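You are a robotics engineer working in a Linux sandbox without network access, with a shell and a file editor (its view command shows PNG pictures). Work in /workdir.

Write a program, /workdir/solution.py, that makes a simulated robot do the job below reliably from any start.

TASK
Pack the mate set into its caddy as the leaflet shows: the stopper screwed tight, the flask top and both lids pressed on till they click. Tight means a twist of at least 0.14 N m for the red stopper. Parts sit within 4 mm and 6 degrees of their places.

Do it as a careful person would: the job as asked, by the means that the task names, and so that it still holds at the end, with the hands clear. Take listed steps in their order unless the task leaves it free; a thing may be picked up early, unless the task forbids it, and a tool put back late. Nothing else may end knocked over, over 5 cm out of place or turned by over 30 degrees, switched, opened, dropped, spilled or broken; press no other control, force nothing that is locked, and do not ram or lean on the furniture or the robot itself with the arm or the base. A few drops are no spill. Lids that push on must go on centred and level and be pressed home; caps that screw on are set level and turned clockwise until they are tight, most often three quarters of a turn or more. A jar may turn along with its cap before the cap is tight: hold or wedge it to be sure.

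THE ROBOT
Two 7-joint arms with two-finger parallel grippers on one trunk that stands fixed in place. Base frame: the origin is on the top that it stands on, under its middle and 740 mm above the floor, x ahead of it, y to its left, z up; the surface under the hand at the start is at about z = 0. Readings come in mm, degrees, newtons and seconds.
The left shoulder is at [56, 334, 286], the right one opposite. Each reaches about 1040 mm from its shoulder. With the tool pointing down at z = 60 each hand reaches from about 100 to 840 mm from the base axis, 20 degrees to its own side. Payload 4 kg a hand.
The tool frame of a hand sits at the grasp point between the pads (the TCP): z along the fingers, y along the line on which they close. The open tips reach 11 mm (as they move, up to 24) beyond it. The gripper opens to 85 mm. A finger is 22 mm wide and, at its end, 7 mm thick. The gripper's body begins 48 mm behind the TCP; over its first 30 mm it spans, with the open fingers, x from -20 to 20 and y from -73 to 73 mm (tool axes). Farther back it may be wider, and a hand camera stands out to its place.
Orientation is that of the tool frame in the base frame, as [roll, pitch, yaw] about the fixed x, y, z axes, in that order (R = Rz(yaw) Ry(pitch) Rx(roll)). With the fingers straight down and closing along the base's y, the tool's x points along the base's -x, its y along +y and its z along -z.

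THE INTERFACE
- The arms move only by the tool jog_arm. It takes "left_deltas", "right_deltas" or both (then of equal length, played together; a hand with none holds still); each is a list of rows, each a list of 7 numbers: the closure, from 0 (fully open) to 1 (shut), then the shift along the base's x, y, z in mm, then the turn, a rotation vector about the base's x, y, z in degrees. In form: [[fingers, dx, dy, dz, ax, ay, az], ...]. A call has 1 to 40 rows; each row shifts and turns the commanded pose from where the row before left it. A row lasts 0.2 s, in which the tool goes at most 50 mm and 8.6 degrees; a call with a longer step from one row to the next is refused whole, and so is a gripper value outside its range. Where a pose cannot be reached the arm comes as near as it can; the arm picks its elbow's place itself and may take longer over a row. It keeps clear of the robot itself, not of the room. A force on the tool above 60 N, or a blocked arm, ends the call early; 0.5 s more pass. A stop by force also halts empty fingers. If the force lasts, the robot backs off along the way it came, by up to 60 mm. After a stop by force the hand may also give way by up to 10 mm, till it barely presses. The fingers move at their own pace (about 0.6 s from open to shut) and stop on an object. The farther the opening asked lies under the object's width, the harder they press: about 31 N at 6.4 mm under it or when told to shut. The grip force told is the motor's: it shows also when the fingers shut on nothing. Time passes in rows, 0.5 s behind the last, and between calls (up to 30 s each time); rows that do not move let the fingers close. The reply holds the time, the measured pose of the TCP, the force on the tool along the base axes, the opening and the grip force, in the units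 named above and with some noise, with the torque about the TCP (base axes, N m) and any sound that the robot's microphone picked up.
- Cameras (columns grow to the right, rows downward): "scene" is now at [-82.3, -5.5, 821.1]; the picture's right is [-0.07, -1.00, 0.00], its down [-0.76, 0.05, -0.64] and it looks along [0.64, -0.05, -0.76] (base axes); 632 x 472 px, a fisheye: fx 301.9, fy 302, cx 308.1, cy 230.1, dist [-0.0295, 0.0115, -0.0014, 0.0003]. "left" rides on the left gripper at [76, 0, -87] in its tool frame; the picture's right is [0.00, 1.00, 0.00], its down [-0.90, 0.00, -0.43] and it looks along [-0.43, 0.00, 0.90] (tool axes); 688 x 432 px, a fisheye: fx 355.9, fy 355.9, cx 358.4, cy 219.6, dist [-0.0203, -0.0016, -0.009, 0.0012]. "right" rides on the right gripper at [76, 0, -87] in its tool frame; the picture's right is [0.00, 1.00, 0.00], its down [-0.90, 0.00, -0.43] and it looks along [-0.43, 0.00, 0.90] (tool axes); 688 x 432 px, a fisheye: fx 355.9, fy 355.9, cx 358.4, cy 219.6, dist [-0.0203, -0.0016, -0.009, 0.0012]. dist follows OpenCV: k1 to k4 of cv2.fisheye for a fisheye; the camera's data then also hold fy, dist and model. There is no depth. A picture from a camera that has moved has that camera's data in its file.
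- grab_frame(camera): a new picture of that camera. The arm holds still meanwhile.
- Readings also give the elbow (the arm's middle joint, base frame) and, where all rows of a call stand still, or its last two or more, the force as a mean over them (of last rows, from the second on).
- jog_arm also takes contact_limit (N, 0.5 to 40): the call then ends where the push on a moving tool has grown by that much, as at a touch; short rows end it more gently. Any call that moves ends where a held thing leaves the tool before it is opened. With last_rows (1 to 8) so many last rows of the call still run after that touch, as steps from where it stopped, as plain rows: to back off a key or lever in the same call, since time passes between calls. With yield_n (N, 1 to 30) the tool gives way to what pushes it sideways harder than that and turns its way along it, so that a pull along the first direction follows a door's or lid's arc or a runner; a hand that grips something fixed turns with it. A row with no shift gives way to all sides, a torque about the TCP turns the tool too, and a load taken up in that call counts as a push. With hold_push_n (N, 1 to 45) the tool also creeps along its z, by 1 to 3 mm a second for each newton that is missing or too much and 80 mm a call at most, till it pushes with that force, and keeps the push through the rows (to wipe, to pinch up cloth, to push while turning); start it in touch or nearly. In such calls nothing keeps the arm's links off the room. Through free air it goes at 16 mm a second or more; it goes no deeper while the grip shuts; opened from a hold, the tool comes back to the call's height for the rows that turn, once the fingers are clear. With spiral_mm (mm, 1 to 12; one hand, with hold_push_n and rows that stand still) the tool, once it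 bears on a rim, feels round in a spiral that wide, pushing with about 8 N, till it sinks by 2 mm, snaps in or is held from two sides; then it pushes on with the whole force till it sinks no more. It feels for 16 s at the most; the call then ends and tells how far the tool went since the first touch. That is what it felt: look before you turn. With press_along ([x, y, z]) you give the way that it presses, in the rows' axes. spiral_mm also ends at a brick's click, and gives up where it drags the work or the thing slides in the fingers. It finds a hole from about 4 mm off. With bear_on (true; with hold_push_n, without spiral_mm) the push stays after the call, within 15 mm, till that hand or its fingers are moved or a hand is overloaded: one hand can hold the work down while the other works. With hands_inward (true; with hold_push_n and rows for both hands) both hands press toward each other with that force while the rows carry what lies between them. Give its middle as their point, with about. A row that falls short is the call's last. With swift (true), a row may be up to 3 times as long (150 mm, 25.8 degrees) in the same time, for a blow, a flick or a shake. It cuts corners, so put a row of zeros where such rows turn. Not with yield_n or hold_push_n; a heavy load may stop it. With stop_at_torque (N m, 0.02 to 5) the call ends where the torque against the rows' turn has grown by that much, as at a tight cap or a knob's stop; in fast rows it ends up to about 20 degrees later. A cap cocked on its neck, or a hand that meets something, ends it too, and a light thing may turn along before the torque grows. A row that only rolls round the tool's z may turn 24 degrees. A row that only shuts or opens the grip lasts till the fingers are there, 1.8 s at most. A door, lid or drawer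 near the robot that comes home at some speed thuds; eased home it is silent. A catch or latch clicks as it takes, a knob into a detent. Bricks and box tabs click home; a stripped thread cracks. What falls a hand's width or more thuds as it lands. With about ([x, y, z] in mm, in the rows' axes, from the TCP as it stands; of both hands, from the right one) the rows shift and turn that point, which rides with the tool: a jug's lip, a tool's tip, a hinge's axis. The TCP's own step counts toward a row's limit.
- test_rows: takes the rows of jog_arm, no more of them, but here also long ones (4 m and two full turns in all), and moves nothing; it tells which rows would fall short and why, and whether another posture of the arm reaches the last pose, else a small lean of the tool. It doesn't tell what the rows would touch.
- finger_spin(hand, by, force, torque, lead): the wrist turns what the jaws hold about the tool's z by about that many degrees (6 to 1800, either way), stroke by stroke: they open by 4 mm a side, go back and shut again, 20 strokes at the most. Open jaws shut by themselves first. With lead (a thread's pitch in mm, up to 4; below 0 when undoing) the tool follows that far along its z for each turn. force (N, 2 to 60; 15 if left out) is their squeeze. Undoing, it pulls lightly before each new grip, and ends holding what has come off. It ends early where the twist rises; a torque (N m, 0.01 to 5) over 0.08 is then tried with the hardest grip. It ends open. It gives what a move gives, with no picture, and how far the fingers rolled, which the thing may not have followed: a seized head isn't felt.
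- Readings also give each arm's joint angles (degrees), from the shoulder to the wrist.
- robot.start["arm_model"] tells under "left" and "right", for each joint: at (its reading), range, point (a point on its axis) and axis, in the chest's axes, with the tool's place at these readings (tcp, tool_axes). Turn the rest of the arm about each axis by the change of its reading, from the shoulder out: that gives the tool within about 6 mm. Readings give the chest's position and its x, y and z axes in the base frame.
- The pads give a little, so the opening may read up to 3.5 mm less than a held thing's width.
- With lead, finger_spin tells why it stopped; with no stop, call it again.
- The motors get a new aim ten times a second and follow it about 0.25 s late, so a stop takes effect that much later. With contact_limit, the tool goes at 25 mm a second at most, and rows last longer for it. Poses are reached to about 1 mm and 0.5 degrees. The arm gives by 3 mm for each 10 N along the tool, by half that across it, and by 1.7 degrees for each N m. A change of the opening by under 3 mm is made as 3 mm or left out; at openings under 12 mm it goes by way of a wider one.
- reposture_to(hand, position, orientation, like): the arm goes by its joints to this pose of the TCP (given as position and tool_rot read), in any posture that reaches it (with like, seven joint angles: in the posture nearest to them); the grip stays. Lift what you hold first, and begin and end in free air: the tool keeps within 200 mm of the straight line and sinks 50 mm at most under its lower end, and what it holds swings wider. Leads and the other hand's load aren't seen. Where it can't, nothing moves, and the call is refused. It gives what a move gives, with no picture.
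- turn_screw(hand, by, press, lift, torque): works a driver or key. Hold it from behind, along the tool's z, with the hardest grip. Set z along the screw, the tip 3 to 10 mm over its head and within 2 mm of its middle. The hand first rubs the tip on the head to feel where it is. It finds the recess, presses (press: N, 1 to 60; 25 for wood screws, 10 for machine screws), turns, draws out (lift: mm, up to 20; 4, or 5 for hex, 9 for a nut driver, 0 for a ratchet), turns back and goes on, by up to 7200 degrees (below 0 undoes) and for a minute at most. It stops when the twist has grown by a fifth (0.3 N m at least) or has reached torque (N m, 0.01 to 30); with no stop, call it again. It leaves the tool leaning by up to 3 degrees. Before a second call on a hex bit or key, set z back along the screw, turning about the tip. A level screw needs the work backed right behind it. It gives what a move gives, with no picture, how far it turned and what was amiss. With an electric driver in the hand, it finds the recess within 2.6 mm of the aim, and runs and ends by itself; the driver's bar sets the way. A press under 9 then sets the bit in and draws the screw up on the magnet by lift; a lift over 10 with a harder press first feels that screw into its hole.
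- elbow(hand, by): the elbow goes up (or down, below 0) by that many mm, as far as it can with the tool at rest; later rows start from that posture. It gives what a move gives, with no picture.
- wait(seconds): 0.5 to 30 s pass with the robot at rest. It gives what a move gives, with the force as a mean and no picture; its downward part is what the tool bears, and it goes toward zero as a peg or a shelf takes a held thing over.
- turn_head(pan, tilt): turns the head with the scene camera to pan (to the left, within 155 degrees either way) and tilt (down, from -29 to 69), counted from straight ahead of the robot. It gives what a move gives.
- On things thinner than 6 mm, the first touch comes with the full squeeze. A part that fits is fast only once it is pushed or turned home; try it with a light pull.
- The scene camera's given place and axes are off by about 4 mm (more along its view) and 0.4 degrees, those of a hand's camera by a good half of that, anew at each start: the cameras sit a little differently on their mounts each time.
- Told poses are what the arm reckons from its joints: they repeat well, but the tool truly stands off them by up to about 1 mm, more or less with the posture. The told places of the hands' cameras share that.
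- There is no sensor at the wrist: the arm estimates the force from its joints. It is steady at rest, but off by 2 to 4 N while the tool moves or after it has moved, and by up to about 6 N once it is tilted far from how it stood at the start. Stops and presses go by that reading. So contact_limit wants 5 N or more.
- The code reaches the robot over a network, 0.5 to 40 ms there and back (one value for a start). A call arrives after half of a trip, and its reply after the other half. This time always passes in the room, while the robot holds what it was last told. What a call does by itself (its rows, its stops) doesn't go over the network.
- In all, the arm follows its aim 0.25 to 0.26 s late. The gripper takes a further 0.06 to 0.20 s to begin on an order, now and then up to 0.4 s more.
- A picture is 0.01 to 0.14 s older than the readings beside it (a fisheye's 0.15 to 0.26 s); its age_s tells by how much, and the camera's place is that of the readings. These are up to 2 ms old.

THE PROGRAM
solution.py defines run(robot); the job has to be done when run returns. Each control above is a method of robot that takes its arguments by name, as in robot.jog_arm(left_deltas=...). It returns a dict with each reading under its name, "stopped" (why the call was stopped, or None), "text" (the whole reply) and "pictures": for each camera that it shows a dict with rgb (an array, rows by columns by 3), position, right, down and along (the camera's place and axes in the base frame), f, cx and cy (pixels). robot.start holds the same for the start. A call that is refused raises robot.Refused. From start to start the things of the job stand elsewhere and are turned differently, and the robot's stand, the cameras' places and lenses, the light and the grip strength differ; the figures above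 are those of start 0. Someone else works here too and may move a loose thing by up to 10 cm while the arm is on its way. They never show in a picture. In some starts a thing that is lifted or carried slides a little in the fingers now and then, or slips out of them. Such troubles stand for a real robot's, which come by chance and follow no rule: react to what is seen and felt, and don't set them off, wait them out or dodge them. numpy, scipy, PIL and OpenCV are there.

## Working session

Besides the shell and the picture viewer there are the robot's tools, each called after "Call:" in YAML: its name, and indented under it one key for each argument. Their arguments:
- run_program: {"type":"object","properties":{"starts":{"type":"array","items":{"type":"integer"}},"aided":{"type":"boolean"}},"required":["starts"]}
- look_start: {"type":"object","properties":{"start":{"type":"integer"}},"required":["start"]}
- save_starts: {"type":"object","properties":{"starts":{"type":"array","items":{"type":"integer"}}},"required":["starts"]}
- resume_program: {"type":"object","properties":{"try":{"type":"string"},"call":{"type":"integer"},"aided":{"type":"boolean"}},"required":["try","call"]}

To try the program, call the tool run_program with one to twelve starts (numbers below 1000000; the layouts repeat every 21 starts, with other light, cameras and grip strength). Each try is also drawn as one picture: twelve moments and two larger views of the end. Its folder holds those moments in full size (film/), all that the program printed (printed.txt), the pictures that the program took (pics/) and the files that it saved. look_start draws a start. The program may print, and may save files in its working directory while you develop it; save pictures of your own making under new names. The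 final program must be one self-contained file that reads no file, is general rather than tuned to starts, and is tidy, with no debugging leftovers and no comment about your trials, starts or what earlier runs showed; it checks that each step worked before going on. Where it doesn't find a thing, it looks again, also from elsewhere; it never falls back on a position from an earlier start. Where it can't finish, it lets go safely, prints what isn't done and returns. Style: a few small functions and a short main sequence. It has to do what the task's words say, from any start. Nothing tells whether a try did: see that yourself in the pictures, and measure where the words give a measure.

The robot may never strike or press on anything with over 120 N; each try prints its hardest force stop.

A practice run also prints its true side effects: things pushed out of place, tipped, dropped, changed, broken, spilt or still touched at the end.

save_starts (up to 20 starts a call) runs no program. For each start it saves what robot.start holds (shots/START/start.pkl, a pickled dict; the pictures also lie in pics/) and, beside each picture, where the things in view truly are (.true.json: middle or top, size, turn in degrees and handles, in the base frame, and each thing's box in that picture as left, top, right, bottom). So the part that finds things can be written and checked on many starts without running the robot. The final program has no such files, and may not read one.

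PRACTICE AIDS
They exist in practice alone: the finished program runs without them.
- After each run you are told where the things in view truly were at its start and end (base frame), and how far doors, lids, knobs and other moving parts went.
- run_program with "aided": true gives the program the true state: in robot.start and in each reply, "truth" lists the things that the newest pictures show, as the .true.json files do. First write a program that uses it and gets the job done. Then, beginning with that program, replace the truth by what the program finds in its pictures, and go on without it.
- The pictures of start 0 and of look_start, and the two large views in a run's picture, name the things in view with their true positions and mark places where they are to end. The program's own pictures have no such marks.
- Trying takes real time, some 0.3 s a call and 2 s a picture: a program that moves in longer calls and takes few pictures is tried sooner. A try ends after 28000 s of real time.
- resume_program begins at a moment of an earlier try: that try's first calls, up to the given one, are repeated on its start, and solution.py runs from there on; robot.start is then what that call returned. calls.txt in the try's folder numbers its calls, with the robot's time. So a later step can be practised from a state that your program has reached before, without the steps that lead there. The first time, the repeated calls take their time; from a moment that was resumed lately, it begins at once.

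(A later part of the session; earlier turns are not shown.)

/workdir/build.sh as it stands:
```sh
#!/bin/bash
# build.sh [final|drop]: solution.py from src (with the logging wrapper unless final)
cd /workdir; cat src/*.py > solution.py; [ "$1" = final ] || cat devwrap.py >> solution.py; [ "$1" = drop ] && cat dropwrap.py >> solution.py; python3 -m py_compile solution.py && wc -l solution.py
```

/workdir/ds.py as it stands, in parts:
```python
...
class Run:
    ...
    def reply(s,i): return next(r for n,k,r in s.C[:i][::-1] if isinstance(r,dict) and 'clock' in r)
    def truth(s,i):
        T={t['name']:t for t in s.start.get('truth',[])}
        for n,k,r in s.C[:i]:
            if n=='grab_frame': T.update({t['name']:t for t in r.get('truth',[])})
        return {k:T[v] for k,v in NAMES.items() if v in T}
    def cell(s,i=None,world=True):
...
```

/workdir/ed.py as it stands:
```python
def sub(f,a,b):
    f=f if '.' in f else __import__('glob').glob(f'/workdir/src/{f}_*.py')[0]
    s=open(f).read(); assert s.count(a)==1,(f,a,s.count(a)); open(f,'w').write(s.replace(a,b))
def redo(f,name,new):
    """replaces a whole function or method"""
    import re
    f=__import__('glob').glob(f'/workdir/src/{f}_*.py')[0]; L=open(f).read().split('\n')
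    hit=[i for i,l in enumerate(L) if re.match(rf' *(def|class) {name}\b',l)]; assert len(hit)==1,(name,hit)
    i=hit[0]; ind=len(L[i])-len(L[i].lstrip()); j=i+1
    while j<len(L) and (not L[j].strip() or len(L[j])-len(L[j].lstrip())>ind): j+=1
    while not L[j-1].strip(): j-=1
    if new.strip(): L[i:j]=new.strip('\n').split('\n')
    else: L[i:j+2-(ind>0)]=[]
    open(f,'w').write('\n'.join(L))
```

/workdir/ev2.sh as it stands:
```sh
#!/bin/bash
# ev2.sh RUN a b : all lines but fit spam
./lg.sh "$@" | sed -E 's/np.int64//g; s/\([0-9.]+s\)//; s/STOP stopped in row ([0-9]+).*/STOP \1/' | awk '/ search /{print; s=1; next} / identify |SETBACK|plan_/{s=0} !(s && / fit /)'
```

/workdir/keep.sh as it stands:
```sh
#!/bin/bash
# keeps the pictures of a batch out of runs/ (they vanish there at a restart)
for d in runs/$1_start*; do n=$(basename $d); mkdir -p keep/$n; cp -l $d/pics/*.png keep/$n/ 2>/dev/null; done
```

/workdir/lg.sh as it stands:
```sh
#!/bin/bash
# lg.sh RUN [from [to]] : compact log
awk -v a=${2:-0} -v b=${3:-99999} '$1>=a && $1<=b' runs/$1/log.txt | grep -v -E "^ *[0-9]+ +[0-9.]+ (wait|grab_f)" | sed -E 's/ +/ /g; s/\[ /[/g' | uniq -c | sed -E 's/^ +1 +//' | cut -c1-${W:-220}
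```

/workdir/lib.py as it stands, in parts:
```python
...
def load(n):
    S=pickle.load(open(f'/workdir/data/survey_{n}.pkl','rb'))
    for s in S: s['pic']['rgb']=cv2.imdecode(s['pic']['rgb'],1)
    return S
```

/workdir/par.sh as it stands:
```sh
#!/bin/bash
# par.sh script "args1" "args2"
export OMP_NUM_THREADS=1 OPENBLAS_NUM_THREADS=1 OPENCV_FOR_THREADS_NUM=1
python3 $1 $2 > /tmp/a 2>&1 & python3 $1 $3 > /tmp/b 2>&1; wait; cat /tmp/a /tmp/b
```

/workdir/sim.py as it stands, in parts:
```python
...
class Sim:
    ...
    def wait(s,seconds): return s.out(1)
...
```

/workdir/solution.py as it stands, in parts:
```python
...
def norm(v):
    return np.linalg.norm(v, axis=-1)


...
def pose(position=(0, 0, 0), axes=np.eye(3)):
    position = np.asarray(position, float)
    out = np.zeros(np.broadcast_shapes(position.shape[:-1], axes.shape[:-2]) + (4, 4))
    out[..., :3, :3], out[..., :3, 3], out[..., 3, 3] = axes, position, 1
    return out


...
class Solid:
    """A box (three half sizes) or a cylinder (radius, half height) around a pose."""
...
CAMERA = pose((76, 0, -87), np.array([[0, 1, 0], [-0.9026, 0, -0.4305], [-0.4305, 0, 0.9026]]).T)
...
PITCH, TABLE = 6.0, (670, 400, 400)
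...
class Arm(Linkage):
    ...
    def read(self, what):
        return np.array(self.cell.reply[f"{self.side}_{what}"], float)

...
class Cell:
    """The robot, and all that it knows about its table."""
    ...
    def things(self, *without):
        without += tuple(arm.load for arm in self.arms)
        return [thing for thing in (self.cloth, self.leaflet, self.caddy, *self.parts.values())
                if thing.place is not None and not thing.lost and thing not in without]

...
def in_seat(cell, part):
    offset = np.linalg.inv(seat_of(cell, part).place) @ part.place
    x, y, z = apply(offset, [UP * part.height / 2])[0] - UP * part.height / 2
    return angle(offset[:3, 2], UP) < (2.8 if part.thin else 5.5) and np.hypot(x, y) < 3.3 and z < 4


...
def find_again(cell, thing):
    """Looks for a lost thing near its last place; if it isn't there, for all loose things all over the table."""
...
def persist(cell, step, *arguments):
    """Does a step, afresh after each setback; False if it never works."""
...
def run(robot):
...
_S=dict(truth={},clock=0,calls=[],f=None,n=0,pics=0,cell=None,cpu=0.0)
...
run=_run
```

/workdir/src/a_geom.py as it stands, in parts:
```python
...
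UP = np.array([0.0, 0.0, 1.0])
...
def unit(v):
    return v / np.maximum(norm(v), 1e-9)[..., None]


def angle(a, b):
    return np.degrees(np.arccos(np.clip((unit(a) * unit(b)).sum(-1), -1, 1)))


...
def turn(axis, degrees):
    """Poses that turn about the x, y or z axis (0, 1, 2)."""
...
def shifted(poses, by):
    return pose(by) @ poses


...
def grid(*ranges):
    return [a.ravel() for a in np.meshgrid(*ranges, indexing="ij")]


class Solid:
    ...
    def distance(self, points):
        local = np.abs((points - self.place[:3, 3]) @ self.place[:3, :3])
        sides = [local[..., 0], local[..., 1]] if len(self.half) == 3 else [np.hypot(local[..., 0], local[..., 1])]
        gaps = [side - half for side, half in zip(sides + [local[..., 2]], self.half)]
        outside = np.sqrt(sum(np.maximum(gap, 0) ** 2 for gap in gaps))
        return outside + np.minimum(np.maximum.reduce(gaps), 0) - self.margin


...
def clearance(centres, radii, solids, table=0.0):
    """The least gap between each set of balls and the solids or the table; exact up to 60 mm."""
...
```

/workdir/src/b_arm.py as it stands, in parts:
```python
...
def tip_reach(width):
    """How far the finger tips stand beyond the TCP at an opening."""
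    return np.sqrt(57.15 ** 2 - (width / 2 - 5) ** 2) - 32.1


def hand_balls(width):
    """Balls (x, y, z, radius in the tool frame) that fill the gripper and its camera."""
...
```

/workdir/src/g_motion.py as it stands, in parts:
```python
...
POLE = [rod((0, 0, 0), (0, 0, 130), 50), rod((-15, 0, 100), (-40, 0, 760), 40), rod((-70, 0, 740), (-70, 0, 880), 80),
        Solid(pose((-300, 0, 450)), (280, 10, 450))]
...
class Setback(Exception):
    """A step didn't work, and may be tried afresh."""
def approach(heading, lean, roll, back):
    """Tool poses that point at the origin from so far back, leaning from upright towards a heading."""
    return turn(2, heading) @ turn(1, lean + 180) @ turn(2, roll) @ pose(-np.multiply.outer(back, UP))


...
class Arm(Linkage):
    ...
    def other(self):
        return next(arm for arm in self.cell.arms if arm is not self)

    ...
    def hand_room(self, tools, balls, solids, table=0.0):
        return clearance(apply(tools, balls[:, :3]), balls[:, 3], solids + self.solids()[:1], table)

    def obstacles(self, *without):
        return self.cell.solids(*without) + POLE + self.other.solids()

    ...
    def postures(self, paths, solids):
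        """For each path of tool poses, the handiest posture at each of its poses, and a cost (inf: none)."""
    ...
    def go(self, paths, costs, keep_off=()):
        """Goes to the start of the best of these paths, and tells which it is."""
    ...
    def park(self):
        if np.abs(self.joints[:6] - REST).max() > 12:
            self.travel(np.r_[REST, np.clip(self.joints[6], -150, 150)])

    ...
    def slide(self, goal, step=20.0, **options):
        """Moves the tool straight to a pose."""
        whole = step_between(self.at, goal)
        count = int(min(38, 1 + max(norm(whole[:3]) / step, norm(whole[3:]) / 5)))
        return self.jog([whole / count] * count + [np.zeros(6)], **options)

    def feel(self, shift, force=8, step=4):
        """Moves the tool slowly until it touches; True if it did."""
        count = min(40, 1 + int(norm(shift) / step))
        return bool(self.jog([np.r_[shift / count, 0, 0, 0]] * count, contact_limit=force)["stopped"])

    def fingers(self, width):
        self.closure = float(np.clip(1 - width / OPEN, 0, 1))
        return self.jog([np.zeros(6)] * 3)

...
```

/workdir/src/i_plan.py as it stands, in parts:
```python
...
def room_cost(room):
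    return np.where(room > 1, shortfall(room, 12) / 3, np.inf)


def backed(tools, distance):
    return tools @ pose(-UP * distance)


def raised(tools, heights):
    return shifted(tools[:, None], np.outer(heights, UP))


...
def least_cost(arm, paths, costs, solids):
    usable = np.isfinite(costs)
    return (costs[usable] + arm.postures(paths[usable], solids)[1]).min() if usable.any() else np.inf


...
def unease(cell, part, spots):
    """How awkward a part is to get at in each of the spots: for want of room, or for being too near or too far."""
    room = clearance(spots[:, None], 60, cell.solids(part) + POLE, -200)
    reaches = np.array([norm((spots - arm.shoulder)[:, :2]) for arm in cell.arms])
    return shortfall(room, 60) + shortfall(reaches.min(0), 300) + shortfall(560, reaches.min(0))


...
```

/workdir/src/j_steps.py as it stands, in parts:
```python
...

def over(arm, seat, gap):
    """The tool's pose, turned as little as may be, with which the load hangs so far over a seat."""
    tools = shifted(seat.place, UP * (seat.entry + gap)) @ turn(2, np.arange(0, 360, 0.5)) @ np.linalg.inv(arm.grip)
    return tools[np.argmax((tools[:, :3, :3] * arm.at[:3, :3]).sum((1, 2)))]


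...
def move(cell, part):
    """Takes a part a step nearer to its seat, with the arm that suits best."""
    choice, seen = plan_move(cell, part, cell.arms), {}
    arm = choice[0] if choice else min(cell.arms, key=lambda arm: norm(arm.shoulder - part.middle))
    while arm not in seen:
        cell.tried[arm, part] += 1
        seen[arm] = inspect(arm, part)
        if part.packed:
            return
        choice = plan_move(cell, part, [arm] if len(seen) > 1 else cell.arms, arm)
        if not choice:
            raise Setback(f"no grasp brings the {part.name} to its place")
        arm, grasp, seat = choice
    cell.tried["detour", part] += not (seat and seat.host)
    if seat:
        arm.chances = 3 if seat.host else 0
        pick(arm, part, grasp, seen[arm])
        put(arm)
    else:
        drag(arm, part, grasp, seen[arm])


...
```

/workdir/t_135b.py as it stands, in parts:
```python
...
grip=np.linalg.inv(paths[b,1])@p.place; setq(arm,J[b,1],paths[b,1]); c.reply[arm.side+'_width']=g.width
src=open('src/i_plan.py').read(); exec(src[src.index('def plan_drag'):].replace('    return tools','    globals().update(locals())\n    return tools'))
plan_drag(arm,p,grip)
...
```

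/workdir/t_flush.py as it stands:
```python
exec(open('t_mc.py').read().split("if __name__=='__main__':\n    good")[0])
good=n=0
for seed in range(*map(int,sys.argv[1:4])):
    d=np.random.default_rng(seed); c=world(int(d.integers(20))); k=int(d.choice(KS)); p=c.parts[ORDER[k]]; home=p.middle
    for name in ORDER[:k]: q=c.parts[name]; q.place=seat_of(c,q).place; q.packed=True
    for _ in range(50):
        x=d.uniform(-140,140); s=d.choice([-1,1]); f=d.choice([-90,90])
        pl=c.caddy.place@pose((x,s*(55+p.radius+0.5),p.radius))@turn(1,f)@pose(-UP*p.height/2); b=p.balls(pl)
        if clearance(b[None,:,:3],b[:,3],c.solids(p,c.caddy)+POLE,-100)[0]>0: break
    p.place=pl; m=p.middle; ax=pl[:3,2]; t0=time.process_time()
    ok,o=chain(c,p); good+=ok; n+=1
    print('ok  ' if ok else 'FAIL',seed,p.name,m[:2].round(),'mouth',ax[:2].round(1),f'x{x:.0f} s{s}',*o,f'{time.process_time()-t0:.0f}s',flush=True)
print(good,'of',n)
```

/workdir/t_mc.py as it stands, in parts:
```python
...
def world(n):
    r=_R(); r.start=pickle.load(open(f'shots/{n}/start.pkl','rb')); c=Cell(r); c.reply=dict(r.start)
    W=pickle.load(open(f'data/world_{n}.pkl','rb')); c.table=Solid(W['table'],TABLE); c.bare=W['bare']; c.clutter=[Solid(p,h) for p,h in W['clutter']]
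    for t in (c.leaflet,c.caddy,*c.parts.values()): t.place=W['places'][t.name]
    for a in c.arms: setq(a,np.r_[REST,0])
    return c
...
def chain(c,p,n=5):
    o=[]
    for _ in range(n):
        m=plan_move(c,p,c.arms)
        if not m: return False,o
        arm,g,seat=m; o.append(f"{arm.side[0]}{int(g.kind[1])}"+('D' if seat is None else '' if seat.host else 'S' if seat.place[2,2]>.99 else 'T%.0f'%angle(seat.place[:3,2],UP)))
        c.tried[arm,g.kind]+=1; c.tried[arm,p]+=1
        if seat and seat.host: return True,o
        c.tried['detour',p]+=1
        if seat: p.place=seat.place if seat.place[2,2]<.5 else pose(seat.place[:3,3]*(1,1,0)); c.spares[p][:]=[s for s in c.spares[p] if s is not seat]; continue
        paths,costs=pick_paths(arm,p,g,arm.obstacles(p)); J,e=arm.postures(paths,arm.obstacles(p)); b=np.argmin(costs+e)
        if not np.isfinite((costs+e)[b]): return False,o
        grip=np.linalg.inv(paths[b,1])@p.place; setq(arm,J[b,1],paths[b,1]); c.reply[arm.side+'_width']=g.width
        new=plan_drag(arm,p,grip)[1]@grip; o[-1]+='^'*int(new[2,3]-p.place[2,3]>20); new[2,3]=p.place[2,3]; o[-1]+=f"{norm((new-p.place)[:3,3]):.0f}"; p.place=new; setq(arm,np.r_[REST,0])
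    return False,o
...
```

```bash
cd /workdir && cat > mkresume.py <<'EOF'
# mkresume.py RUN call part.. : dev solution.py that takes up a recorded try at a call and packs these parts
exec(open('/workdir/bench.py').read())
import subprocess,base64
R=Run(sys.argv[1]); i=int(sys.argv[2]); c=R.cell(i); T=R.truth(i); W=pickle.load(open(f'runs/{R.name}/world.pkl','rb'))
mounts={s:CAMERA for s in('left','right')}
for j,s,m in R.mounts: mounts[s]=mounts[s]@m
for p in c.parts.values():
    if T[p.name]['centre'][2]<-100: p.place=pose((2000,0,0))
    p.packed=bool(in_seat(c,p) or p.name=='stopper' and norm((p.place-c.parts['flask'].place)[:2,3])<5)
state=dict(start={k:v for k,v in R.start.items() if k!='truth'},W=W,mounts=mounts,places={t.name:(t.place,t.packed) for t in c.things() if t.name!='cloth'})
subprocess.run(['./build.sh'])
open('solution.py','a').write(f'''
import base64
def _run0(robot):
    S=pickle.loads(base64.b64decode({base64.b64encode(pickle.dumps(state))!r})); robot.start=S['start']; cell=Cell(robot); W=S['W']; cell.reply=robot.wait(seconds=0.5)
    cell.table=Solid(W['table'],TABLE); cell.bare=W['bare']; cell.clutter=[Solid(p,h) for p,h in W['clutter']]; cell.last=cell.arms[0]; _S['limit']=cell.reply['clock']+700
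    for t in (cell.leaflet,cell.caddy,*cell.parts.values()): t.place,t.packed=S['places'][t.name]
    for a in cell.arms: a.mount=S['mounts'][a.side]
    for name in {sys.argv[3:]!r}:
        part=cell.parts[name]; part.lost=True; find_again(cell,part); print(name,persist(cell,pack,cell,part))
''')
print({k:(v[0][:3,3].round(),v[1]) for k,v in state['places'].items()})
EOF
python3 mkresume.py 036_start150 472 "green tin"
```

```text
1976 solution.py
{'leaflet': (array([ 247., -215.,    0.]), False), 'caddy': (array([ 594., -209.,    0.]), False), 'green lid': (array([635., 221.,   3.]), False), 'white lid': (array([508.,  46.,   8.]), False), 'flask top': (array([ 628., -105.,  152.]), True), 'flask': (array([ 628., -105.,   12.]), True), 'stopper': (array([ 628., -105.,  164.]), True), 'green tin': (array([ 505., -222.,  -24.]), False), 'white tin': (array([2000.,    0.,    0.]), False), 'gourd': (array([ 407., -415.,    7.]), False), 'straw': (array([445.,  79.,   8.]), False), 'brush': (array([447., 142.,   7.]), False)}
```

Call:
resume_program:
  try: "036_start150"
  call: 472
  aided: true

```text
start 150: the program ran to its end; ended at 1742 s after 297 calls; force stops 0; side effects: mt sugar on the floor; picture: runs/039_start150/film.png
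truly, at the start (base frame, mm): mate caddy middle [594.0, -208.0, 23.0], turned -103.0 degrees; blue flask middle [617.0, -435.0, 91.0], turned 120.0 degrees; green yerba tin middle [425.0, -68.0, 50.0], turned -6.0 degrees; white sugar tin middle [516.0, 283.0, 22.0], turned -6.0 degrees; small gourd middle [393.0, -416.0, 44.0], turned -101.0 degrees; metal straw middle [445.0, 80.0, 92.0], turned 90.0 degrees; straw brush middle [448.0, 137.0, 83.0], turned 90.0 degrees; red stopper middle [568.0, -538.0, 23.0], turned 94.0 degrees; flask top middle [663.0, -576.0, 31.0], turned 134.0 degrees; green tin lid middle [632.0, 222.0, 19.0], turned 100.0 degrees; white tin lid middle [509.0, 41.0, 22.0], turned 179.0 degrees; flask board middle [530.0, -490.0, 4.0], turned 90.0 degrees; mate set leaflet middle [248.0, -215.0, 133.0], turned 89.0 degrees; tin board middle [530.0, 110.0, 19.0], turned 90.0 degrees; sky-blue t-shirt middle [384.0, -773.0, 32.0], its own corners (two of the hem, then the upper outer ends) [[380.0, -694.0, 1.0], [388.0, -766.0, 1.0], [286.0, -822.0, 1.0], [461.0, -718.0, 1.0]], the middle of its top edge [362.0, -857.0, 5.0], 20% lying open
truly, at the end (base frame, mm): mate caddy middle [594.0, -209.0, 23.0], turned -104.0 degrees; blue flask middle [628.0, -105.0, 95.0], turned -15.0 degrees; green yerba tin middle [514.0, -188.0, 26.0], turned -16.0 degrees; white sugar tin middle [274.0, 475.0, -718.0], turned -173.0 degrees; small gourd middle [393.0, -416.0, 44.0], turned -101.0 degrees; metal straw middle [445.0, 79.0, 92.0], turned 90.0 degrees; straw brush middle [448.0, 136.0, 83.0], turned 90.0 degrees; flask top middle [628.0, -105.0, 179.0], turned 160.0 degrees; green tin lid middle [632.0, 222.0, 19.0], turned 100.0 degrees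; white tin lid middle [508.0, 46.0, 22.0], turned 175.0 degrees; sky-blue t-shirt middle [384.0, -773.0, 32.0], its own corners (two of the hem, then the upper outer ends) [[380.0, -694.0, 1.0], [388.0, -766.0, 1.0], [286.0, -822.0, 1.0], [461.0, -718.0, 1.0]], the middle of its top edge [362.0, -857.0, 5.0], 20% lying open
Setback: the green tin isn't where it was
Setback: the green tin isn't where it was
Setback: the green tin isn't where it was
Setback: the green tin isn't where it was
Setback: the green tin isn't where it was
ution.py", line 1025, in fingers
    return self.jog([np.zeros(6)] * 3)
           ~~~~~~~~^^^^^^^^^^^^^^^^^^^
  File "solution.py", line 1010, in jog
    return self.do("jog_arm", **{f"{self.side}_deltas": rows}, **options)
           ~~~~~~~^^^^^^^^^^^^^^^^^^^^^^^^^^^^^^^^^^^^^^^^^^^^^^^^^^^^^^^
  File "solution.py", line 1000, in do
    reply = self.cell.reply = getattr(self.cell.robot, control)(**arguments)
                              ~~~~~~~~~~~~~~~~~~~~~~~~~~~~~~~~~^^^^^^^^^^^^^
  File "solution.py", line 1916, in call
    if _S['clock']>_S.get('limit',1900): raise RuntimeError('too long')
                                         ^^^^^^^^^^^^^^^^^^^^^^^^^^^^^^
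RuntimeError: too long

clock 1742 real 908 cpu 233 calls 298 pics 62 MB 252
```

```bash
cd /workdir; ./keep.sh 039; W=190 ./ev2.sh 039_start150 0 400 | grep -E "plan_move|SETBACK|identify|STOP|reach_for>|drag>|fit " | head -70
```

```text
21 1044.0 plan_move green tin right (42, 270) h111 cost 4.0 DRAW 
29 1081.6 identify green tin [505.1 -222.9 25.5] T90 err[0.1 -0.9 -0.5] t90 share 0.86 like 0.59 
29 1081.6 plan_move green tin right (42, 270) h111 cost 4.0 DRAW 
30 1097.8 jog_ar move>drag>reach_for>fingers r p[504.6 -228.1 147.4] F[-0.1 -0.1 -1.4] w18.3
31 1100.7 repost reach_for>go>travel>hop r p[465.7 -282.8 107.6] F[0.1 0.6 -0.7] w18.3 q[-10 37 0 102 -27 58 5]
32 1103.5 repost reach_for>go>travel>hop r p[483.1 -337.6 111.8] F[1.8 1.9 -2.9] w18.3 q[-32 44 -1 106 -50 64 48]
34 1104.5 fit green tin v3 share 0.71 [505.1 -222.9 25.6] T90 err[0.1 -0.9 -0.4] t90 
35 1105.8 jog_ar move>drag>reach_for>slide r p[486.3 -320. 94.6] F[0.4 -0.2 -0.8] w18.3
36 1108.6 jog_ar move>drag>reach_for>slide r p[492. -282.7 61.5] F[0.8 0.2 -1.2] w18.3
37 1110.1 jog_ar move>drag>reach_for>fingers r p[492.8 -282.9 62. ] F[1.4 1. -0.3] w0.0
37 1110.1 SETBACK the green tin isn't where it was
52 1135.3 plan_move green tin right (42, 90) h111 cost 4.0 DRAW 
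61 1162.8 identify green tin [506.5 -215.4 25.7] T90 err[-0.5 -0.4 -0.3] t90 share 0.80 like 0.63 
61 1162.8 plan_move green tin right (42, 90) h111 cost 4.0 DRAW 
62 1178.4 jog_ar move>drag>reach_for>fingers r p[501.5 -219.2 146.9] F[0.3 -0.4 -1.5] w17.6
63 1181.7 repost reach_for>go>travel>hop r p[476.1 -327.6 113. ] F[1.9 2. -1.8] w17.6 q[-31 41 0 112 -56 60 -122]
65 1182.7 fit green tin v3 share 0.79 [506.5 -215.4 25.5] T90 err[-0.5 -0.4 -0.5] t90 
66 1184.0 jog_ar move>drag>reach_for>slide r p[480.3 -310.3 94.5] F[1.7 0.2 -1.1] w17.6
67 1186.8 jog_ar move>drag>reach_for>slide r p[490.1 -274.2 62. ] F[2.2 -1. -0.2] w17.6
68 1188.3 jog_ar move>drag>reach_for>fingers r p[490.1 -274.5 62.5] F[3. 0.7 1.6] w0.0
68 1188.3 SETBACK the green tin isn't where it was
107 1253.0 plan_move green tin left (42, 270) h111 cost 4.0 DRAW 
118 1302.2 identify green tin [508.8 -209.6 25.1] T89 err[-0.2 -0.6 -0.9] t90 share 0.87 like 0.65 
118 1302.2 plan_move green tin right (30, 270) h114 cost 4.0 DRAW 
132 1346.3 identify green tin [508.7 -209.9 25.5] T89 err[-0.3 -0.9 -0.5] t90 share 0.92 like 0.64 
132 1346.3 plan_move green tin right (30, 270) h114 cost 4.0 DRAW 
133 1356.4 jog_ar move>drag>reach_for>fingers r p[513.6 -213.9 144.5] F[0.4 -0.7 0.1] w17.9
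134 1360.0 repost reach_for>go>travel>hop r p[455.8 -272.6 90.2] F[0.6 0. -1.2] w17.9 q[-12 42 -1 100 -29 63 1]
135 1363.6 repost reach_for>go>travel>hop r p[481.8 -335.9 95.9] F[0.3 2.3 -1.1] w17.9 q[-37 52 -1 105 -56 70 59]
137 1364.6 fit green tin v3 share 0.65 [508.7 -209.8 25.5] T90 err[-0.3 -0.8 -0.5] t90 
138 1365.9 jog_ar move>drag>reach_for>slide r p[486.2 -314.7 82.1] F[2.3 0.1 -0.3] w17.9
139 1368.6 jog_ar move>drag>reach_for>slide r p[494.4 -272.7 57. ] F[1.5 -0.9 -1.5] w17.9
140 1370.1 jog_ar move>drag>reach_for>fingers r p[494.4 -272.7 57. ] F[2.8 0. -2.2] w0.0
140 1370.1 SETBACK the green tin isn't where it was
176 1430.4 plan_move green tin right (25, 180) h70 cost 1.3 
186 1455.4 identify green tin [509.9 -203.5 25.1] T89 err[-0.1 -0.5 -0.9] t90 share 0.91 like 0.58 
186 1455.4 plan_move green tin right (42, 270) h111 cost 4.0 DRAW 
187 1483.0 jog_ar move>drag>reach_for>fingers r p[511.9 -179.9 173.3] F[-0.1 -0.3 -1.1] w17.9
188 1486.9 repost reach_for>go>travel>hop r p[474.8 -313.4 113.1] F[1.5 0.6 -1.7] w17.9 q[-31 40 -1 116 -59 55 63]
190 1487.9 fit green tin v3 share 0.71 [509.9 -203.5 25.4] T90 err[-0.1 -0.5 -0.6] t90 
191 1489.2 jog_ar move>drag>reach_for>slide r p[480.4 -296.9 95.3] F[2.6 -2. 0. ] w17.9
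192 1491.9 jog_ar move>drag>reach_for>slide r p[491.6 -261.9 61.8] F[2.1 -0.8 0. ] w17.9
193 1493.2 jog_ar move>drag>reach_for>fingers r p[491.5 -261.9 61.8] F[2.5 0.8 0.4] w0.0
193 1493.2 SETBACK the green tin isn't where it was
238 1572.0 plan_move green tin right (25, 180) h70 cost 1.2 
248 1597.9 identify green tin [511.5 -196.6 25.7] T90 err[-0.5 -0.6 -0.3] t90 share 0.91 like 0.64 
248 1597.9 plan_move green tin right (42, 90) h111 cost 4.0 DRAW 
249 1626.9 jog_ar move>drag>reach_for>fingers r p[513.6 -179.8 172.9] F[0.9 -0.6 -1.7] w17.6
250 1631.0 repost reach_for>go>travel>hop r p[476.9 -216.7 135.8] F[0.1 -1.3 -0.5] w17.6 q[3 32 -3 100 -14 54 80]
251 1635.0 repost reach_for>go>travel>hop r p[458.3 -240.4 118.6] F[0.1 0.1 -1.3] w17.6 q[-8 35 -2 105 -29 56 15]
252 1639.0 repost reach_for>go>travel>hop r p[460. -265.5 112.4] F[0.4 0.8 0. ] w17.6 q[-18 38 0 110 -45 57 -51]
253 1643.0 repost reach_for>go>travel>hop r p[477.1 -309. 112.3] F[2.9 1.1 -3. ] w17.6 q[-29 40 1 116 -61 58 -116]
255 1644.0 fit green tin v3 share 0.78 [511.4 -196.7 25.3] T90 err[-0.6 -0.7 -0.7] t90 
256 1645.3 jog_ar move>drag>reach_for>slide r p[482.7 -290.1 95.1] F[1.2 0.5 0.1] w17.6
257 1648.0 jog_ar move>drag>reach_for>slide r p[492.8 -255.1 61.4] F[1.4 -0.4 0.6] w17.6
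258 1649.5 jog_ar move>drag>reach_for>fingers r p[492.9 -255. 61.4] F[1.2 0.2 -1. ] w0.0
258 1649.5 SETBACK the green tin isn't where it was
296 1710.0 plan_move green tin NONE 
```

```bash
cd /workdir && python3 - <<'EOF'
import glob,cv2,numpy as np
fs=sorted(glob.glob('keep/039_start150/*.png'),key=lambda f:int(f.split('/')[-1].split('_')[0]))
print(len(fs),fs[:3],fs[-3:])
import re
L=[l for l in open('runs/039_start150/log.txt') if 'grab_f' in l]
own=fs[-len(L):]
pick=[own[k] for k,l in enumerate(L) if int(l.split()[0]) in (34,137)]
cv2.imwrite('v/a.png',np.hstack([cv2.imread(f) for f in pick]))
EOF
```

```text
63 ['keep/039_start150/523_right.png', 'keep/039_start150/533_left.png', 'keep/039_start150/536_left.png'] ['keep/039_start150/817_right.png', 'keep/039_start150/823_right.png', 'keep/039_start150/828_left.png']
```

View /workdir/v/a.png

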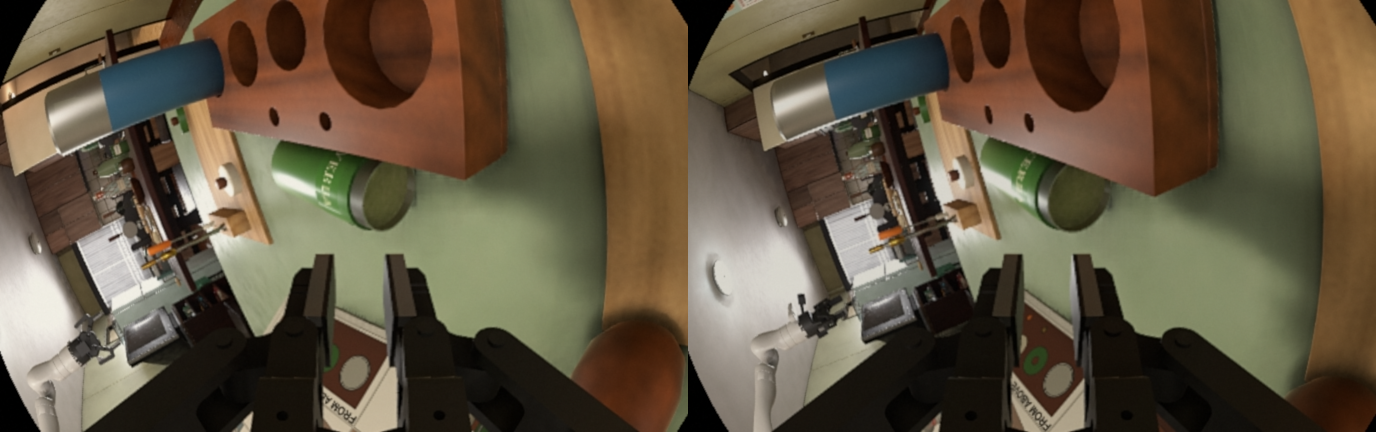

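```bash
cd /workdir && cp old/src_036/*.py src/ && python3 - <<'EOF'
exec(open('ed.py').read())
s=open('src/i_plan.py').read()
s+='''

def shove_paths(arm, part):
    """Paths on which the shut fingers come down behind a part and push it to a better place, and their costs."""
    heading, length, lean, roll = grid(range(0, 360, 15), (80, 150), (10, 25), range(0, 360, 90))
    ways, solids, balls = turn(2, heading)[:, :3, 0], arm.obstacles(part), part.balls(part.place)
    behind = part.middle + ways * (((balls[:, :3] - part.middle) @ ways.T).min(0) - 20)[:, None]
    tools = shifted(approach(heading + 180, lean, roll, tip_reach(0)), behind)
    pushes = ways[:, None] * np.outer(length, np.linspace(0, 1, 6))[..., None]
    paths = np.concatenate([raised(tools, [70]), shifted(tools[:, None], pushes)], 1)
    room = clearance(balls[:, :3] + pushes[:, :, None], balls[:, 3], solids, -100)
    ends = part.middle + pushes[:, -1]
    costs = room_cost(arm.hand_room(paths, hand_balls(0), solids).min(1)) + unease(arm.cell, part, ends) / 20
    return paths, np.where((room.min(1) > min(5, room[0, 0] - 1)) & (arm.cell.table.distance(ends) < -120), costs, np.inf)
'''
open('src/i_plan.py','w').write(s)
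sub('i','''    return paths, np.where((room.min(1) > min(5, room[0, 0] - 1)) & (arm.cell.table.distance(ends) < -120), costs, np.inf)
''','''    usable = (room.min(1) > min(5, room[0, 0] - 1)) & (arm.cell.table.distance(ends) < -120)
    return paths, np.where(usable, costs, np.inf)
''')
sub('j','''def over(arm, seat, gap):''','''def shove(cell, part):
    """Pushes a part that can't even be nipped to where there is more room."""
    arm = min(cell.arms, key=lambda arm: least_cost(arm, *shove_paths(arm, part), cell.solids(part) + POLE))
    arm.other.park()
    arm.fingers(0)
    paths, costs = shove_paths(arm, part)
    _, behind, *_, end = paths[arm.go(paths, costs)]
    arm.slide(behind, 8, contact_limit=10)
    arm.slide(end, 8, contact_limit=10)
    part.place = shifted(part.place, (arm.at - behind)[:3, 3] * (0.8, 0.8, 0))
    arm.slide(backed(arm.at, 75), 15)


def over(arm, seat, gap):''')
sub('j','''        if not choice:
            raise Setback(f"no grasp brings the {part.name} to its place")
        arm, grasp, seat = choice''','''        if not choice:
            return shove(cell, part)
        arm, grasp, seat = choice''')
sub('t_mc.py','''        if not m: return False,o
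''','''        if not m:
            arm=min(c.arms,key=lambda arm: least_cost(arm,*shove_paths(arm,p),c.solids(p)+POLE)); paths,costs=shove_paths(arm,p); u=np.isfinite(costs)
            if not u.any(): return False,o
            tot=costs[u]+arm.postures(paths[u],arm.obstacles())[1]
            if not np.isfinite(tot.min()): return False,o
            P=paths[u][tot.argmin()]; d=(P[-1]-P[1])[:3,3]; p.place=shifted(p.place,d-20*unit(d)); o.append(f'{arm.side[0]}SHOVE{norm(d):.0f}@{angle(d,p.place[:3,2]):.0f}'); continue
''')
EOF
./build.sh; awk 'length>120' src/*.py; KS="[3,4]" ./par.sh t_flush.py "0 24 2" "1 24 2"
```

```text
1994 solution.py
FAIL 0 green tin [437. 270.] mouth [0.3 1. ] x-64 s-1 22s
FAIL 2 white tin [405.  58.] mouth [ 0.8 -0.7] x-56 s-1 27s
FAIL 4 green tin [528. 209.] mouth [-1. -0.] x3 s1 rSHOVE80@180 37s
FAIL 6 green tin [592. 178.] mouth [ 1. -0.] x-44 s1 21s
FAIL 8 white tin [451. 213.] mouth [-1. -0.] x81 s1 rSHOVE150@180 36s
FAIL 10 green tin [552. -79.] mouth [-0.9 -0.4] x-82 s1 23s
ok   12 white tin [468. -47.] mouth [-0.3  0.9] x125 s-1 rSHOVE80@176 r50S r0 29s
FAIL 14 green tin [ 524. -150.] mouth [-0.2 -1. ] x-39 s-1 22s
FAIL 16 green tin [687. 214.] mouth [0. 1.] x-19 s1 23s
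FAIL 18 white tin [553. 104.] mouth [0.3 1. ] x61 s1 21s
FAIL 20 white tin [574. 173.] mouth [0.3 1. ] x-11 s1 21s
FAIL 22 white tin [553. -75.] mouth [0.9 0.4] x-84 s1 22s
1 of 12
ok   1 green tin [394. 216.] mouth [0.9 0.5] x126 s-1 l90D70 l37 25s
FAIL 3 white tin [392.  69.] mouth [ 0.8 -0.7] x-74 s-1 27s
FAIL 5 green tin [563. -42.] mouth [ 0.7 -0.7] x86 s-1 rSHOVE150@179 lSHOVE80@179 rSHOVE80@1 lSHOVE80@179 rSHOVE80@1 71s
ok   7 green tin [582. 262.] mouth [0.7 0.8] x111 s1 lSHOVE150@161 l62S l25 30s
FAIL 9 green tin [613. 340.] mouth [-1.  0.] x-60 s-1 21s
FAIL 11 white tin [572. 297.] mouth [ 0.8 -0.6] x-0 s1 21s
FAIL 13 green tin [390. 113.] mouth [-0.3 -1. ] x99 s-1 lSHOVE150@178 37s
FAIL 15 green tin [690. 138.] mouth [-0.7 -0.8] x88 s-1 21s
FAIL 17 green tin [626. 372.] mouth [-1. -0.] x-95 s-1 lSHOVE80@0 lSHOVE80@0 lSHOVE80@180 lSHOVE80@0 lSHOVE80@180 75s
ok   19 white tin [511.   8.] mouth [-0.3  1. ] x119 s-1 rSHOVE150@13 r62 27s
ok   21 green tin [ 530. -208.] mouth [-0.3 -0.9] x30 s-1 rSHOVE80@175 rSHOVE80@175 r110D100 r50 51s
ok   23 green tin [472.  -2.] mouth [-0.4  0.9] x40 s-1 rSHOVE150@9 r75S l12 32s
5 of 12
```

```bash
cd /workdir && python3 - <<'EOF'
exec(open('ed.py').read())
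sub('i','''    heading, length, lean, roll = grid(range(0, 360, 15), (80, 150), (10, 25), range(0, 360, 90))
''','''    headings = np.degrees(np.arctan2(*part.place[1::-1, 2])) + np.arange(0, 360, 45)
    heading, length, lean, roll = grid(headings, (80, 150, 220), (0, 20, 40), range(0, 360, 45))
''')
sub('i',"unease(arm.cell, part, ends) / 20","unease(arm.cell, part, ends) / 8")
EOF
./build.sh; KS="[3,4]" ./par.sh t_flush.py "0 24 2" "1 24 2"
```

```text
1995 solution.py
Still running in the background as job /tmp/bash_jobs.1000/e37ebbf5e872 (pid 14512).
```

```bash
cd /workdir; cat /tmp/bash_jobs.1000/e37ebbf5e872/rc 2>/dev/null; cat /tmp/a /tmp/b; pgrep -af t_flush
```

```text
0
FAIL 0 green tin [437. 270.] mouth [0.3 1. ] x-64 s-1 lSHOVE80@180 lSHOVE80@180 lSHOVE80@0 lSHOVE80@180 lSHOVE80@0 86s
ok   2 white tin [405.  58.] mouth [ 0.8 -0.7] x-56 s-1 rSHOVE80@180 rSHOVE80@180 l50S r0 51s
FAIL 4 green tin [528. 209.] mouth [-1. -0.] x3 s1 lSHOVE80@180 38s
FAIL 6 green tin [592. 178.] mouth [ 1. -0.] x-44 s1 23s
FAIL 8 white tin [451. 213.] mouth [-1. -0.] x81 s1 rSHOVE80@180 lSHOVE80@180 53s
FAIL 10 green tin [552. -79.] mouth [-0.9 -0.4] x-82 s1 24s
ok   12 white tin [468. -47.] mouth [-0.3  0.9] x125 s-1 rSHOVE80@180 r50S r0 30s
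ok   14 green tin [ 524. -150.] mouth [-0.2 -1. ] x-39 s-1 rSHOVE80@180 rSHOVE220@180 r37 43s
FAIL 16 green tin [687. 214.] mouth [0. 1.] x-19 s1 25s
FAIL 18 white tin [553. 104.] mouth [0.3 1. ] x61 s1 lSHOVE80@0 lSHOVE80@0 52s
FAIL 20 white tin [574. 173.] mouth [0.3 1. ] x-11 s1 lSHOVE80@0 37s
FAIL 22 white tin [553. -75.] mouth [0.9 0.4] x-84 s1 23s
3 of 12
ok   1 green tin [394. 216.] mouth [0.9 0.5] x126 s-1 l90D70 l37 26s
ok   3 white tin [392.  69.] mouth [ 0.8 -0.7] x-74 s-1 lSHOVE80@180 r90D100 r75 48s
FAIL 5 green tin [563. -42.] mouth [ 0.7 -0.7] x86 s-1 rSHOVE80@180 rSHOVE80@180 rSHOVE80@180 lSHOVE80@180 r50S 67s
FAIL 7 green tin [582. 262.] mouth [0.7 0.8] x111 s1 lSHOVE80@180 lSHOVE80@0 lSHOVE80@180 lSHOVE80@0 lSHOVE80@180 87s
ok   9 green tin [613. 340.] mouth [-1.  0.] x-60 s-1 lSHOVE220@0 r75S l25 29s
FAIL 11 white tin [572. 297.] mouth [ 0.8 -0.6] x-0 s1 lSHOVE80@0 lSHOVE80@0 lSHOVE80@180 lSHOVE80@0 lSHOVE80@180 67s
FAIL 13 green tin [390. 113.] mouth [-0.3 -1. ] x99 s-1 lSHOVE80@180 lSHOVE80@180 lSHOVE150@0 lSHOVE80@180 lSHOVE80@180 87s
FAIL 15 green tin [690. 138.] mouth [-0.7 -0.8] x88 s-1 22s
FAIL 17 green tin [626. 372.] mouth [-1. -0.] x-95 s-1 lSHOVE220@0 lSHOVE80@180 lSHOVE80@0 lSHOVE80@180 lSHOVE80@0 79s
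FAIL 19 white tin [511.   8.] mouth [-0.3  1. ] x119 s-1 rSHOVE150@0 rSHOVE80@0 lSHOVE150@180 lSHOVE80@180 rSHOVE150@0 72s
ok   21 green tin [ 530. -208.] mouth [-0.3 -0.9] x30 s-1 rSHOVE220@0 r50 26s
FAIL 23 green tin [472.  -2.] mouth [-0.4  0.9] x40 s-1 rSHOVE80@0 rSHOVE80@0 rSHOVE150@180 rSHOVE80@0 rSHOVE80@0 78s
4 of 12
```

```bash
cd /workdir && python3 - <<'EOF'
exec(open('ed.py').read())
redo('i','shove_paths','''
def roll_paths(arm, part):
    """Paths on which the shut fingers come down on a lying part and roll it to more room, and their costs."""
    side, along, lean, roll = grid((-90, 90), (-0.3, 0, 0.3), (-40, -20, 0, 20, 40), (90, 270))
    heading = np.degrees(np.arctan2(*part.place[1::-1, 2]))
    ways = turn(2, heading + side)[:, :3, 0]
    tops = part.middle + np.outer(along * part.height, part.place[:3, 2]) + UP * (part.radius + 10) - 6 * ways
    tools = shifted(approach(heading, lean, roll, tip_reach(0)), tops)
    paths = np.stack([shifted(tools, UP * 60), tools, shifted(tools, 45 * ways)], 1)
    room = arm.hand_room(paths, hand_balls(0), arm.cell.solids(part) + POLE).min(1)
    return paths, room_cost(room) + unease(arm.cell, part, part.middle + 40 * ways) / 4
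''')
redo('j','shove','''
def roll_clear(cell, part):
    """Rolls a part that can't even be nipped a little way, under the shut fingers."""
    if not 70 < angle(part.place[:3, 2], UP) < 110:
        raise Setback(f"no grasp brings the {part.name} to its place")
    arm = min(cell.arms, key=lambda arm: least_cost(arm, *roll_paths(arm, part), cell.solids(part) + POLE))
    arm.other.park()
    arm.fingers(0)
    paths, costs = roll_paths(arm, part)
    _, start, end = paths[arm.go(paths, costs)]
    arm.slide(start, 10)
    arm.feel(-UP * 16, 5, step=1)
    arm.slide(shifted(arm.at, (end - start)[:3, 3]), 3)
    part.place = shifted(part.place, (end - start)[:3, 3] / 2)
    arm.slide(shifted(arm.at, UP * 60), 6)
''')
sub('j','return shove(cell, part)','return roll_clear(cell, part)')
s=open('t_mc.py').read().replace('shove_paths','roll_paths').replace("d-20*unit(d)","d*0.42").replace("SHOVE{norm(d):.0f}@{angle(d,p.place[:3,2]):.0f}","ROLL"); open('t_mc.py','w').write(s)
EOF
./build.sh; KS="[3,4]" timeout 560 ./par.sh t_flush.py "0 16 2" "1 16 2"
```

```text
1994 solution.py
ok   0 green tin [437. 270.] mouth [0.3 1. ] x-64 s-1 lROLL l50 25s
ok   2 white tin [405.  58.] mouth [ 0.8 -0.7] x-56 s-1 rROLL l105T90 r62 32s
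ok   4 green tin [528. 209.] mouth [-1. -0.] x3 s1 lROLL l62S l25 29s
ok   6 green tin [592. 178.] mouth [ 1. -0.] x-44 s1 lROLL r125T90 r37 28s
ok   8 white tin [451. 213.] mouth [-1. -0.] x81 s1 lROLL r75 29s
ok   10 green tin [552. -79.] mouth [-0.9 -0.4] x-82 s1 lROLL r62S l25 30s
ok   12 white tin [468. -47.] mouth [-0.3  0.9] x125 s-1 rROLL r75S r0 27s
ok   14 green tin [ 524. -150.] mouth [-0.2 -1. ] x-39 s-1 rROLL l62S r25 29s
8 of 8
ok   1 green tin [394. 216.] mouth [0.9 0.5] x126 s-1 l90D70 l37 23s
ok   3 white tin [392.  69.] mouth [ 0.8 -0.7] x-74 s-1 lROLL l105T90 r62 33s
ok   5 green tin [563. -42.] mouth [ 0.7 -0.7] x86 s-1 rROLL r50 22s
ok   7 green tin [582. 262.] mouth [0.7 0.8] x111 s1 lROLL l62S l25 30s
ok   9 green tin [613. 340.] mouth [-1.  0.] x-60 s-1 lROLL l50S r37 29s
ok   11 white tin [572. 297.] mouth [ 0.8 -0.6] x-0 s1 lROLL l75 27s
ok   13 green tin [390. 113.] mouth [-0.3 -1. ] x99 s-1 lROLL l50 29s
ok   15 green tin [690. 138.] mouth [-0.7 -0.8] x88 s-1 lROLL r50S l25 27s
8 of 8
```

```bash
cd /workdir; python3 mkresume.py 036_start150 472 "green tin" | head -1
```

```text
1994 solution.py
Exception ignored on flushing sys.stdout:
BrokenPipeError: [Errno 32] Broken pipe
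```

Call:
resume_program:
  try: "036_start150"
  call: 472
  aided: true

```text
start 150: the program ran to its end; ended at 1311 s after 111 calls; force stops 0; side effects: mt sugar on the floor; picture: runs/040_start150/film.png
truly, at the start (base frame, mm): mate caddy middle [594.0, -208.0, 23.0], turned -103.0 degrees; blue flask middle [617.0, -435.0, 91.0], turned 120.0 degrees; green yerba tin middle [425.0, -68.0, 50.0], turned -6.0 degrees; white sugar tin middle [516.0, 283.0, 22.0], turned -6.0 degrees; small gourd middle [393.0, -416.0, 44.0], turned -101.0 degrees; metal straw middle [445.0, 80.0, 92.0], turned 90.0 degrees; straw brush middle [448.0, 137.0, 83.0], turned 90.0 degrees; red stopper middle [568.0, -538.0, 23.0], turned 94.0 degrees; flask top middle [663.0, -576.0, 31.0], turned 134.0 degrees; green tin lid middle [632.0, 222.0, 19.0], turned 100.0 degrees; white tin lid middle [509.0, 41.0, 22.0], turned 179.0 degrees; flask board middle [530.0, -490.0, 4.0], turned 90.0 degrees; mate set leaflet middle [248.0, -215.0, 133.0], turned 89.0 degrees; tin board middle [530.0, 110.0, 19.0], turned 90.0 degrees; sky-blue t-shirt middle [384.0, -773.0, 32.0], its own corners (two of the hem, then the upper outer ends) [[380.0, -694.0, 1.0], [388.0, -766.0, 1.0], [286.0, -822.0, 1.0], [461.0, -718.0, 1.0]], the middle of its top edge [362.0, -857.0, 5.0], 20% lying open
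truly, at the end (base frame, mm): mate caddy middle [594.0, -209.0, 23.0], turned -104.0 degrees; blue flask middle [628.0, -105.0, 95.0], turned -15.0 degrees; green yerba tin middle [615.0, -177.0, 62.0], turned 159.0 degrees; small gourd middle [393.0, -416.0, 44.0], turned -101.0 degrees; metal straw middle [445.0, 79.0, 92.0], turned 90.0 degrees; straw brush middle [448.0, 136.0, 83.0], turned 90.0 degrees; flask top middle [628.0, -105.0, 179.0], turned 160.0 degrees; green tin lid middle [632.0, 222.0, 19.0], turned 100.0 degrees; white tin lid middle [508.0, 46.0, 22.0], turned 175.0 degrees; flask board middle [530.0, -490.0, 4.0], turned 90.0 degrees; mate set leaflet middle [247.0, -215.0, 133.0], turned 89.0 degrees; tin board middle [530.0, 109.0, 19.0], turned 90.0 degrees
green tin True
clock 1311 real 485 cpu 101 calls 111 pics 18 MB 178
```

```bash
cd /workdir; W=170 ./ev2.sh 040_start150 0 400 | grep -E "plan_move|SETBACK|identify|roll_clear>(slide|feel)" | head -30; ./build.sh; ./par.sh sim.py "6" "10" | tail -8
```

```text
21 1043.9 plan_move green tin NONE 
29 1078.5 identify green tin [505. -223.1 25.1] T89 err[-0. -1.1 -0.9] t90 share 0.89 like 0.59 
29 1078.5 plan_move green tin NONE 
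32 1098.0 jog_ar pack>move>roll_clear>slide r p[502. -253.2 86.3] F[1.6 0.7 0.2] w0.0
33 1101.8 jog_ar pack>move>roll_clear>feel r p[502.3 -253.3 74.8] F[0.6 -0.9 0.4] w0.0 STOP 16
34 1105.7 jog_ar pack>move>roll_clear>slide r p[459.2 -240.6 74.3] F[2.2 -1.8 -1. ] w0.0
35 1108.6 jog_ar pack>move>roll_clear>slide r p[458.7 -240.7 135.5] F[-0.6 0.4 -3. ] w0.0
35 1108.6 plan_move green tin right (50, 180) h67 cost 2.4 
44 1129.1 identify green tin [505. -222.8 25.8] T90 err[0. -0.8 -0.2] t90 share 0.92 like 0.63 
44 1129.1 plan_move green tin NONE 
47 1150.6 jog_ar pack>move>roll_clear>slide r p[519.1 -195.4 86.7] F[0.1 -0.1 -0.3] w0.0
48 1154.5 jog_ar pack>move>roll_clear>feel r p[519.2 -195.3 74.9] F[0.8 -0.2 0.3] w0.0 STOP 17
49 1158.2 jog_ar pack>move>roll_clear>slide r p[475.7 -183.7 75.3] F[0.3 -0.7 -2.1] w0.0
50 1161.1 jog_ar pack>move>roll_clear>slide r p[475.9 -183.5 135.4] F[-0.2 -0.8 -2. ] w0.0
50 1161.1 plan_move green tin right (50, 180) h67 cost 2.4 
59 1184.4 identify green tin [497.4 -220.7 25.6] T90 err[0.4 -0.7 -0.4] t90 share 0.87 like 0.62 
59 1184.4 plan_move green tin right (130, 180) h75 cost 0.8 DRAW 
71 1222.3 plan_move green tin right (50, 180) h67 cost 2.4 
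79 1243.1 identify green tin [447.4 -134. 24.7] T89 err[-0.6 -1. -1.3] t90 share 0.83 like 0.66 
79 1243.1 plan_move green tin right (50, 180) h67 cost 2.4 
1994 solution.py
== 6
The mate set is packed.
clock 1006 real 65 cpu 61 calls 570 pics 99 MB 139
== 10
The mate set is packed.
clock 957 real 74 cpu 70 calls 526 pics 92 MB 134
```

```bash
cd /workdir && python3 - <<'EOF'
exec(open('ed.py').read())
sub('j','''    arm.feel(-UP * 16, 5, step=1)
''','''    arm.feel(-UP * 16, 5, step=1)
    arm.slide(shifted(arm.at, -UP * 2.5))
''')
EOF
./build.sh; mkdir -p old/src_041 && cp src/*.py old/src_041/
```

```text
1995 solution.py
```

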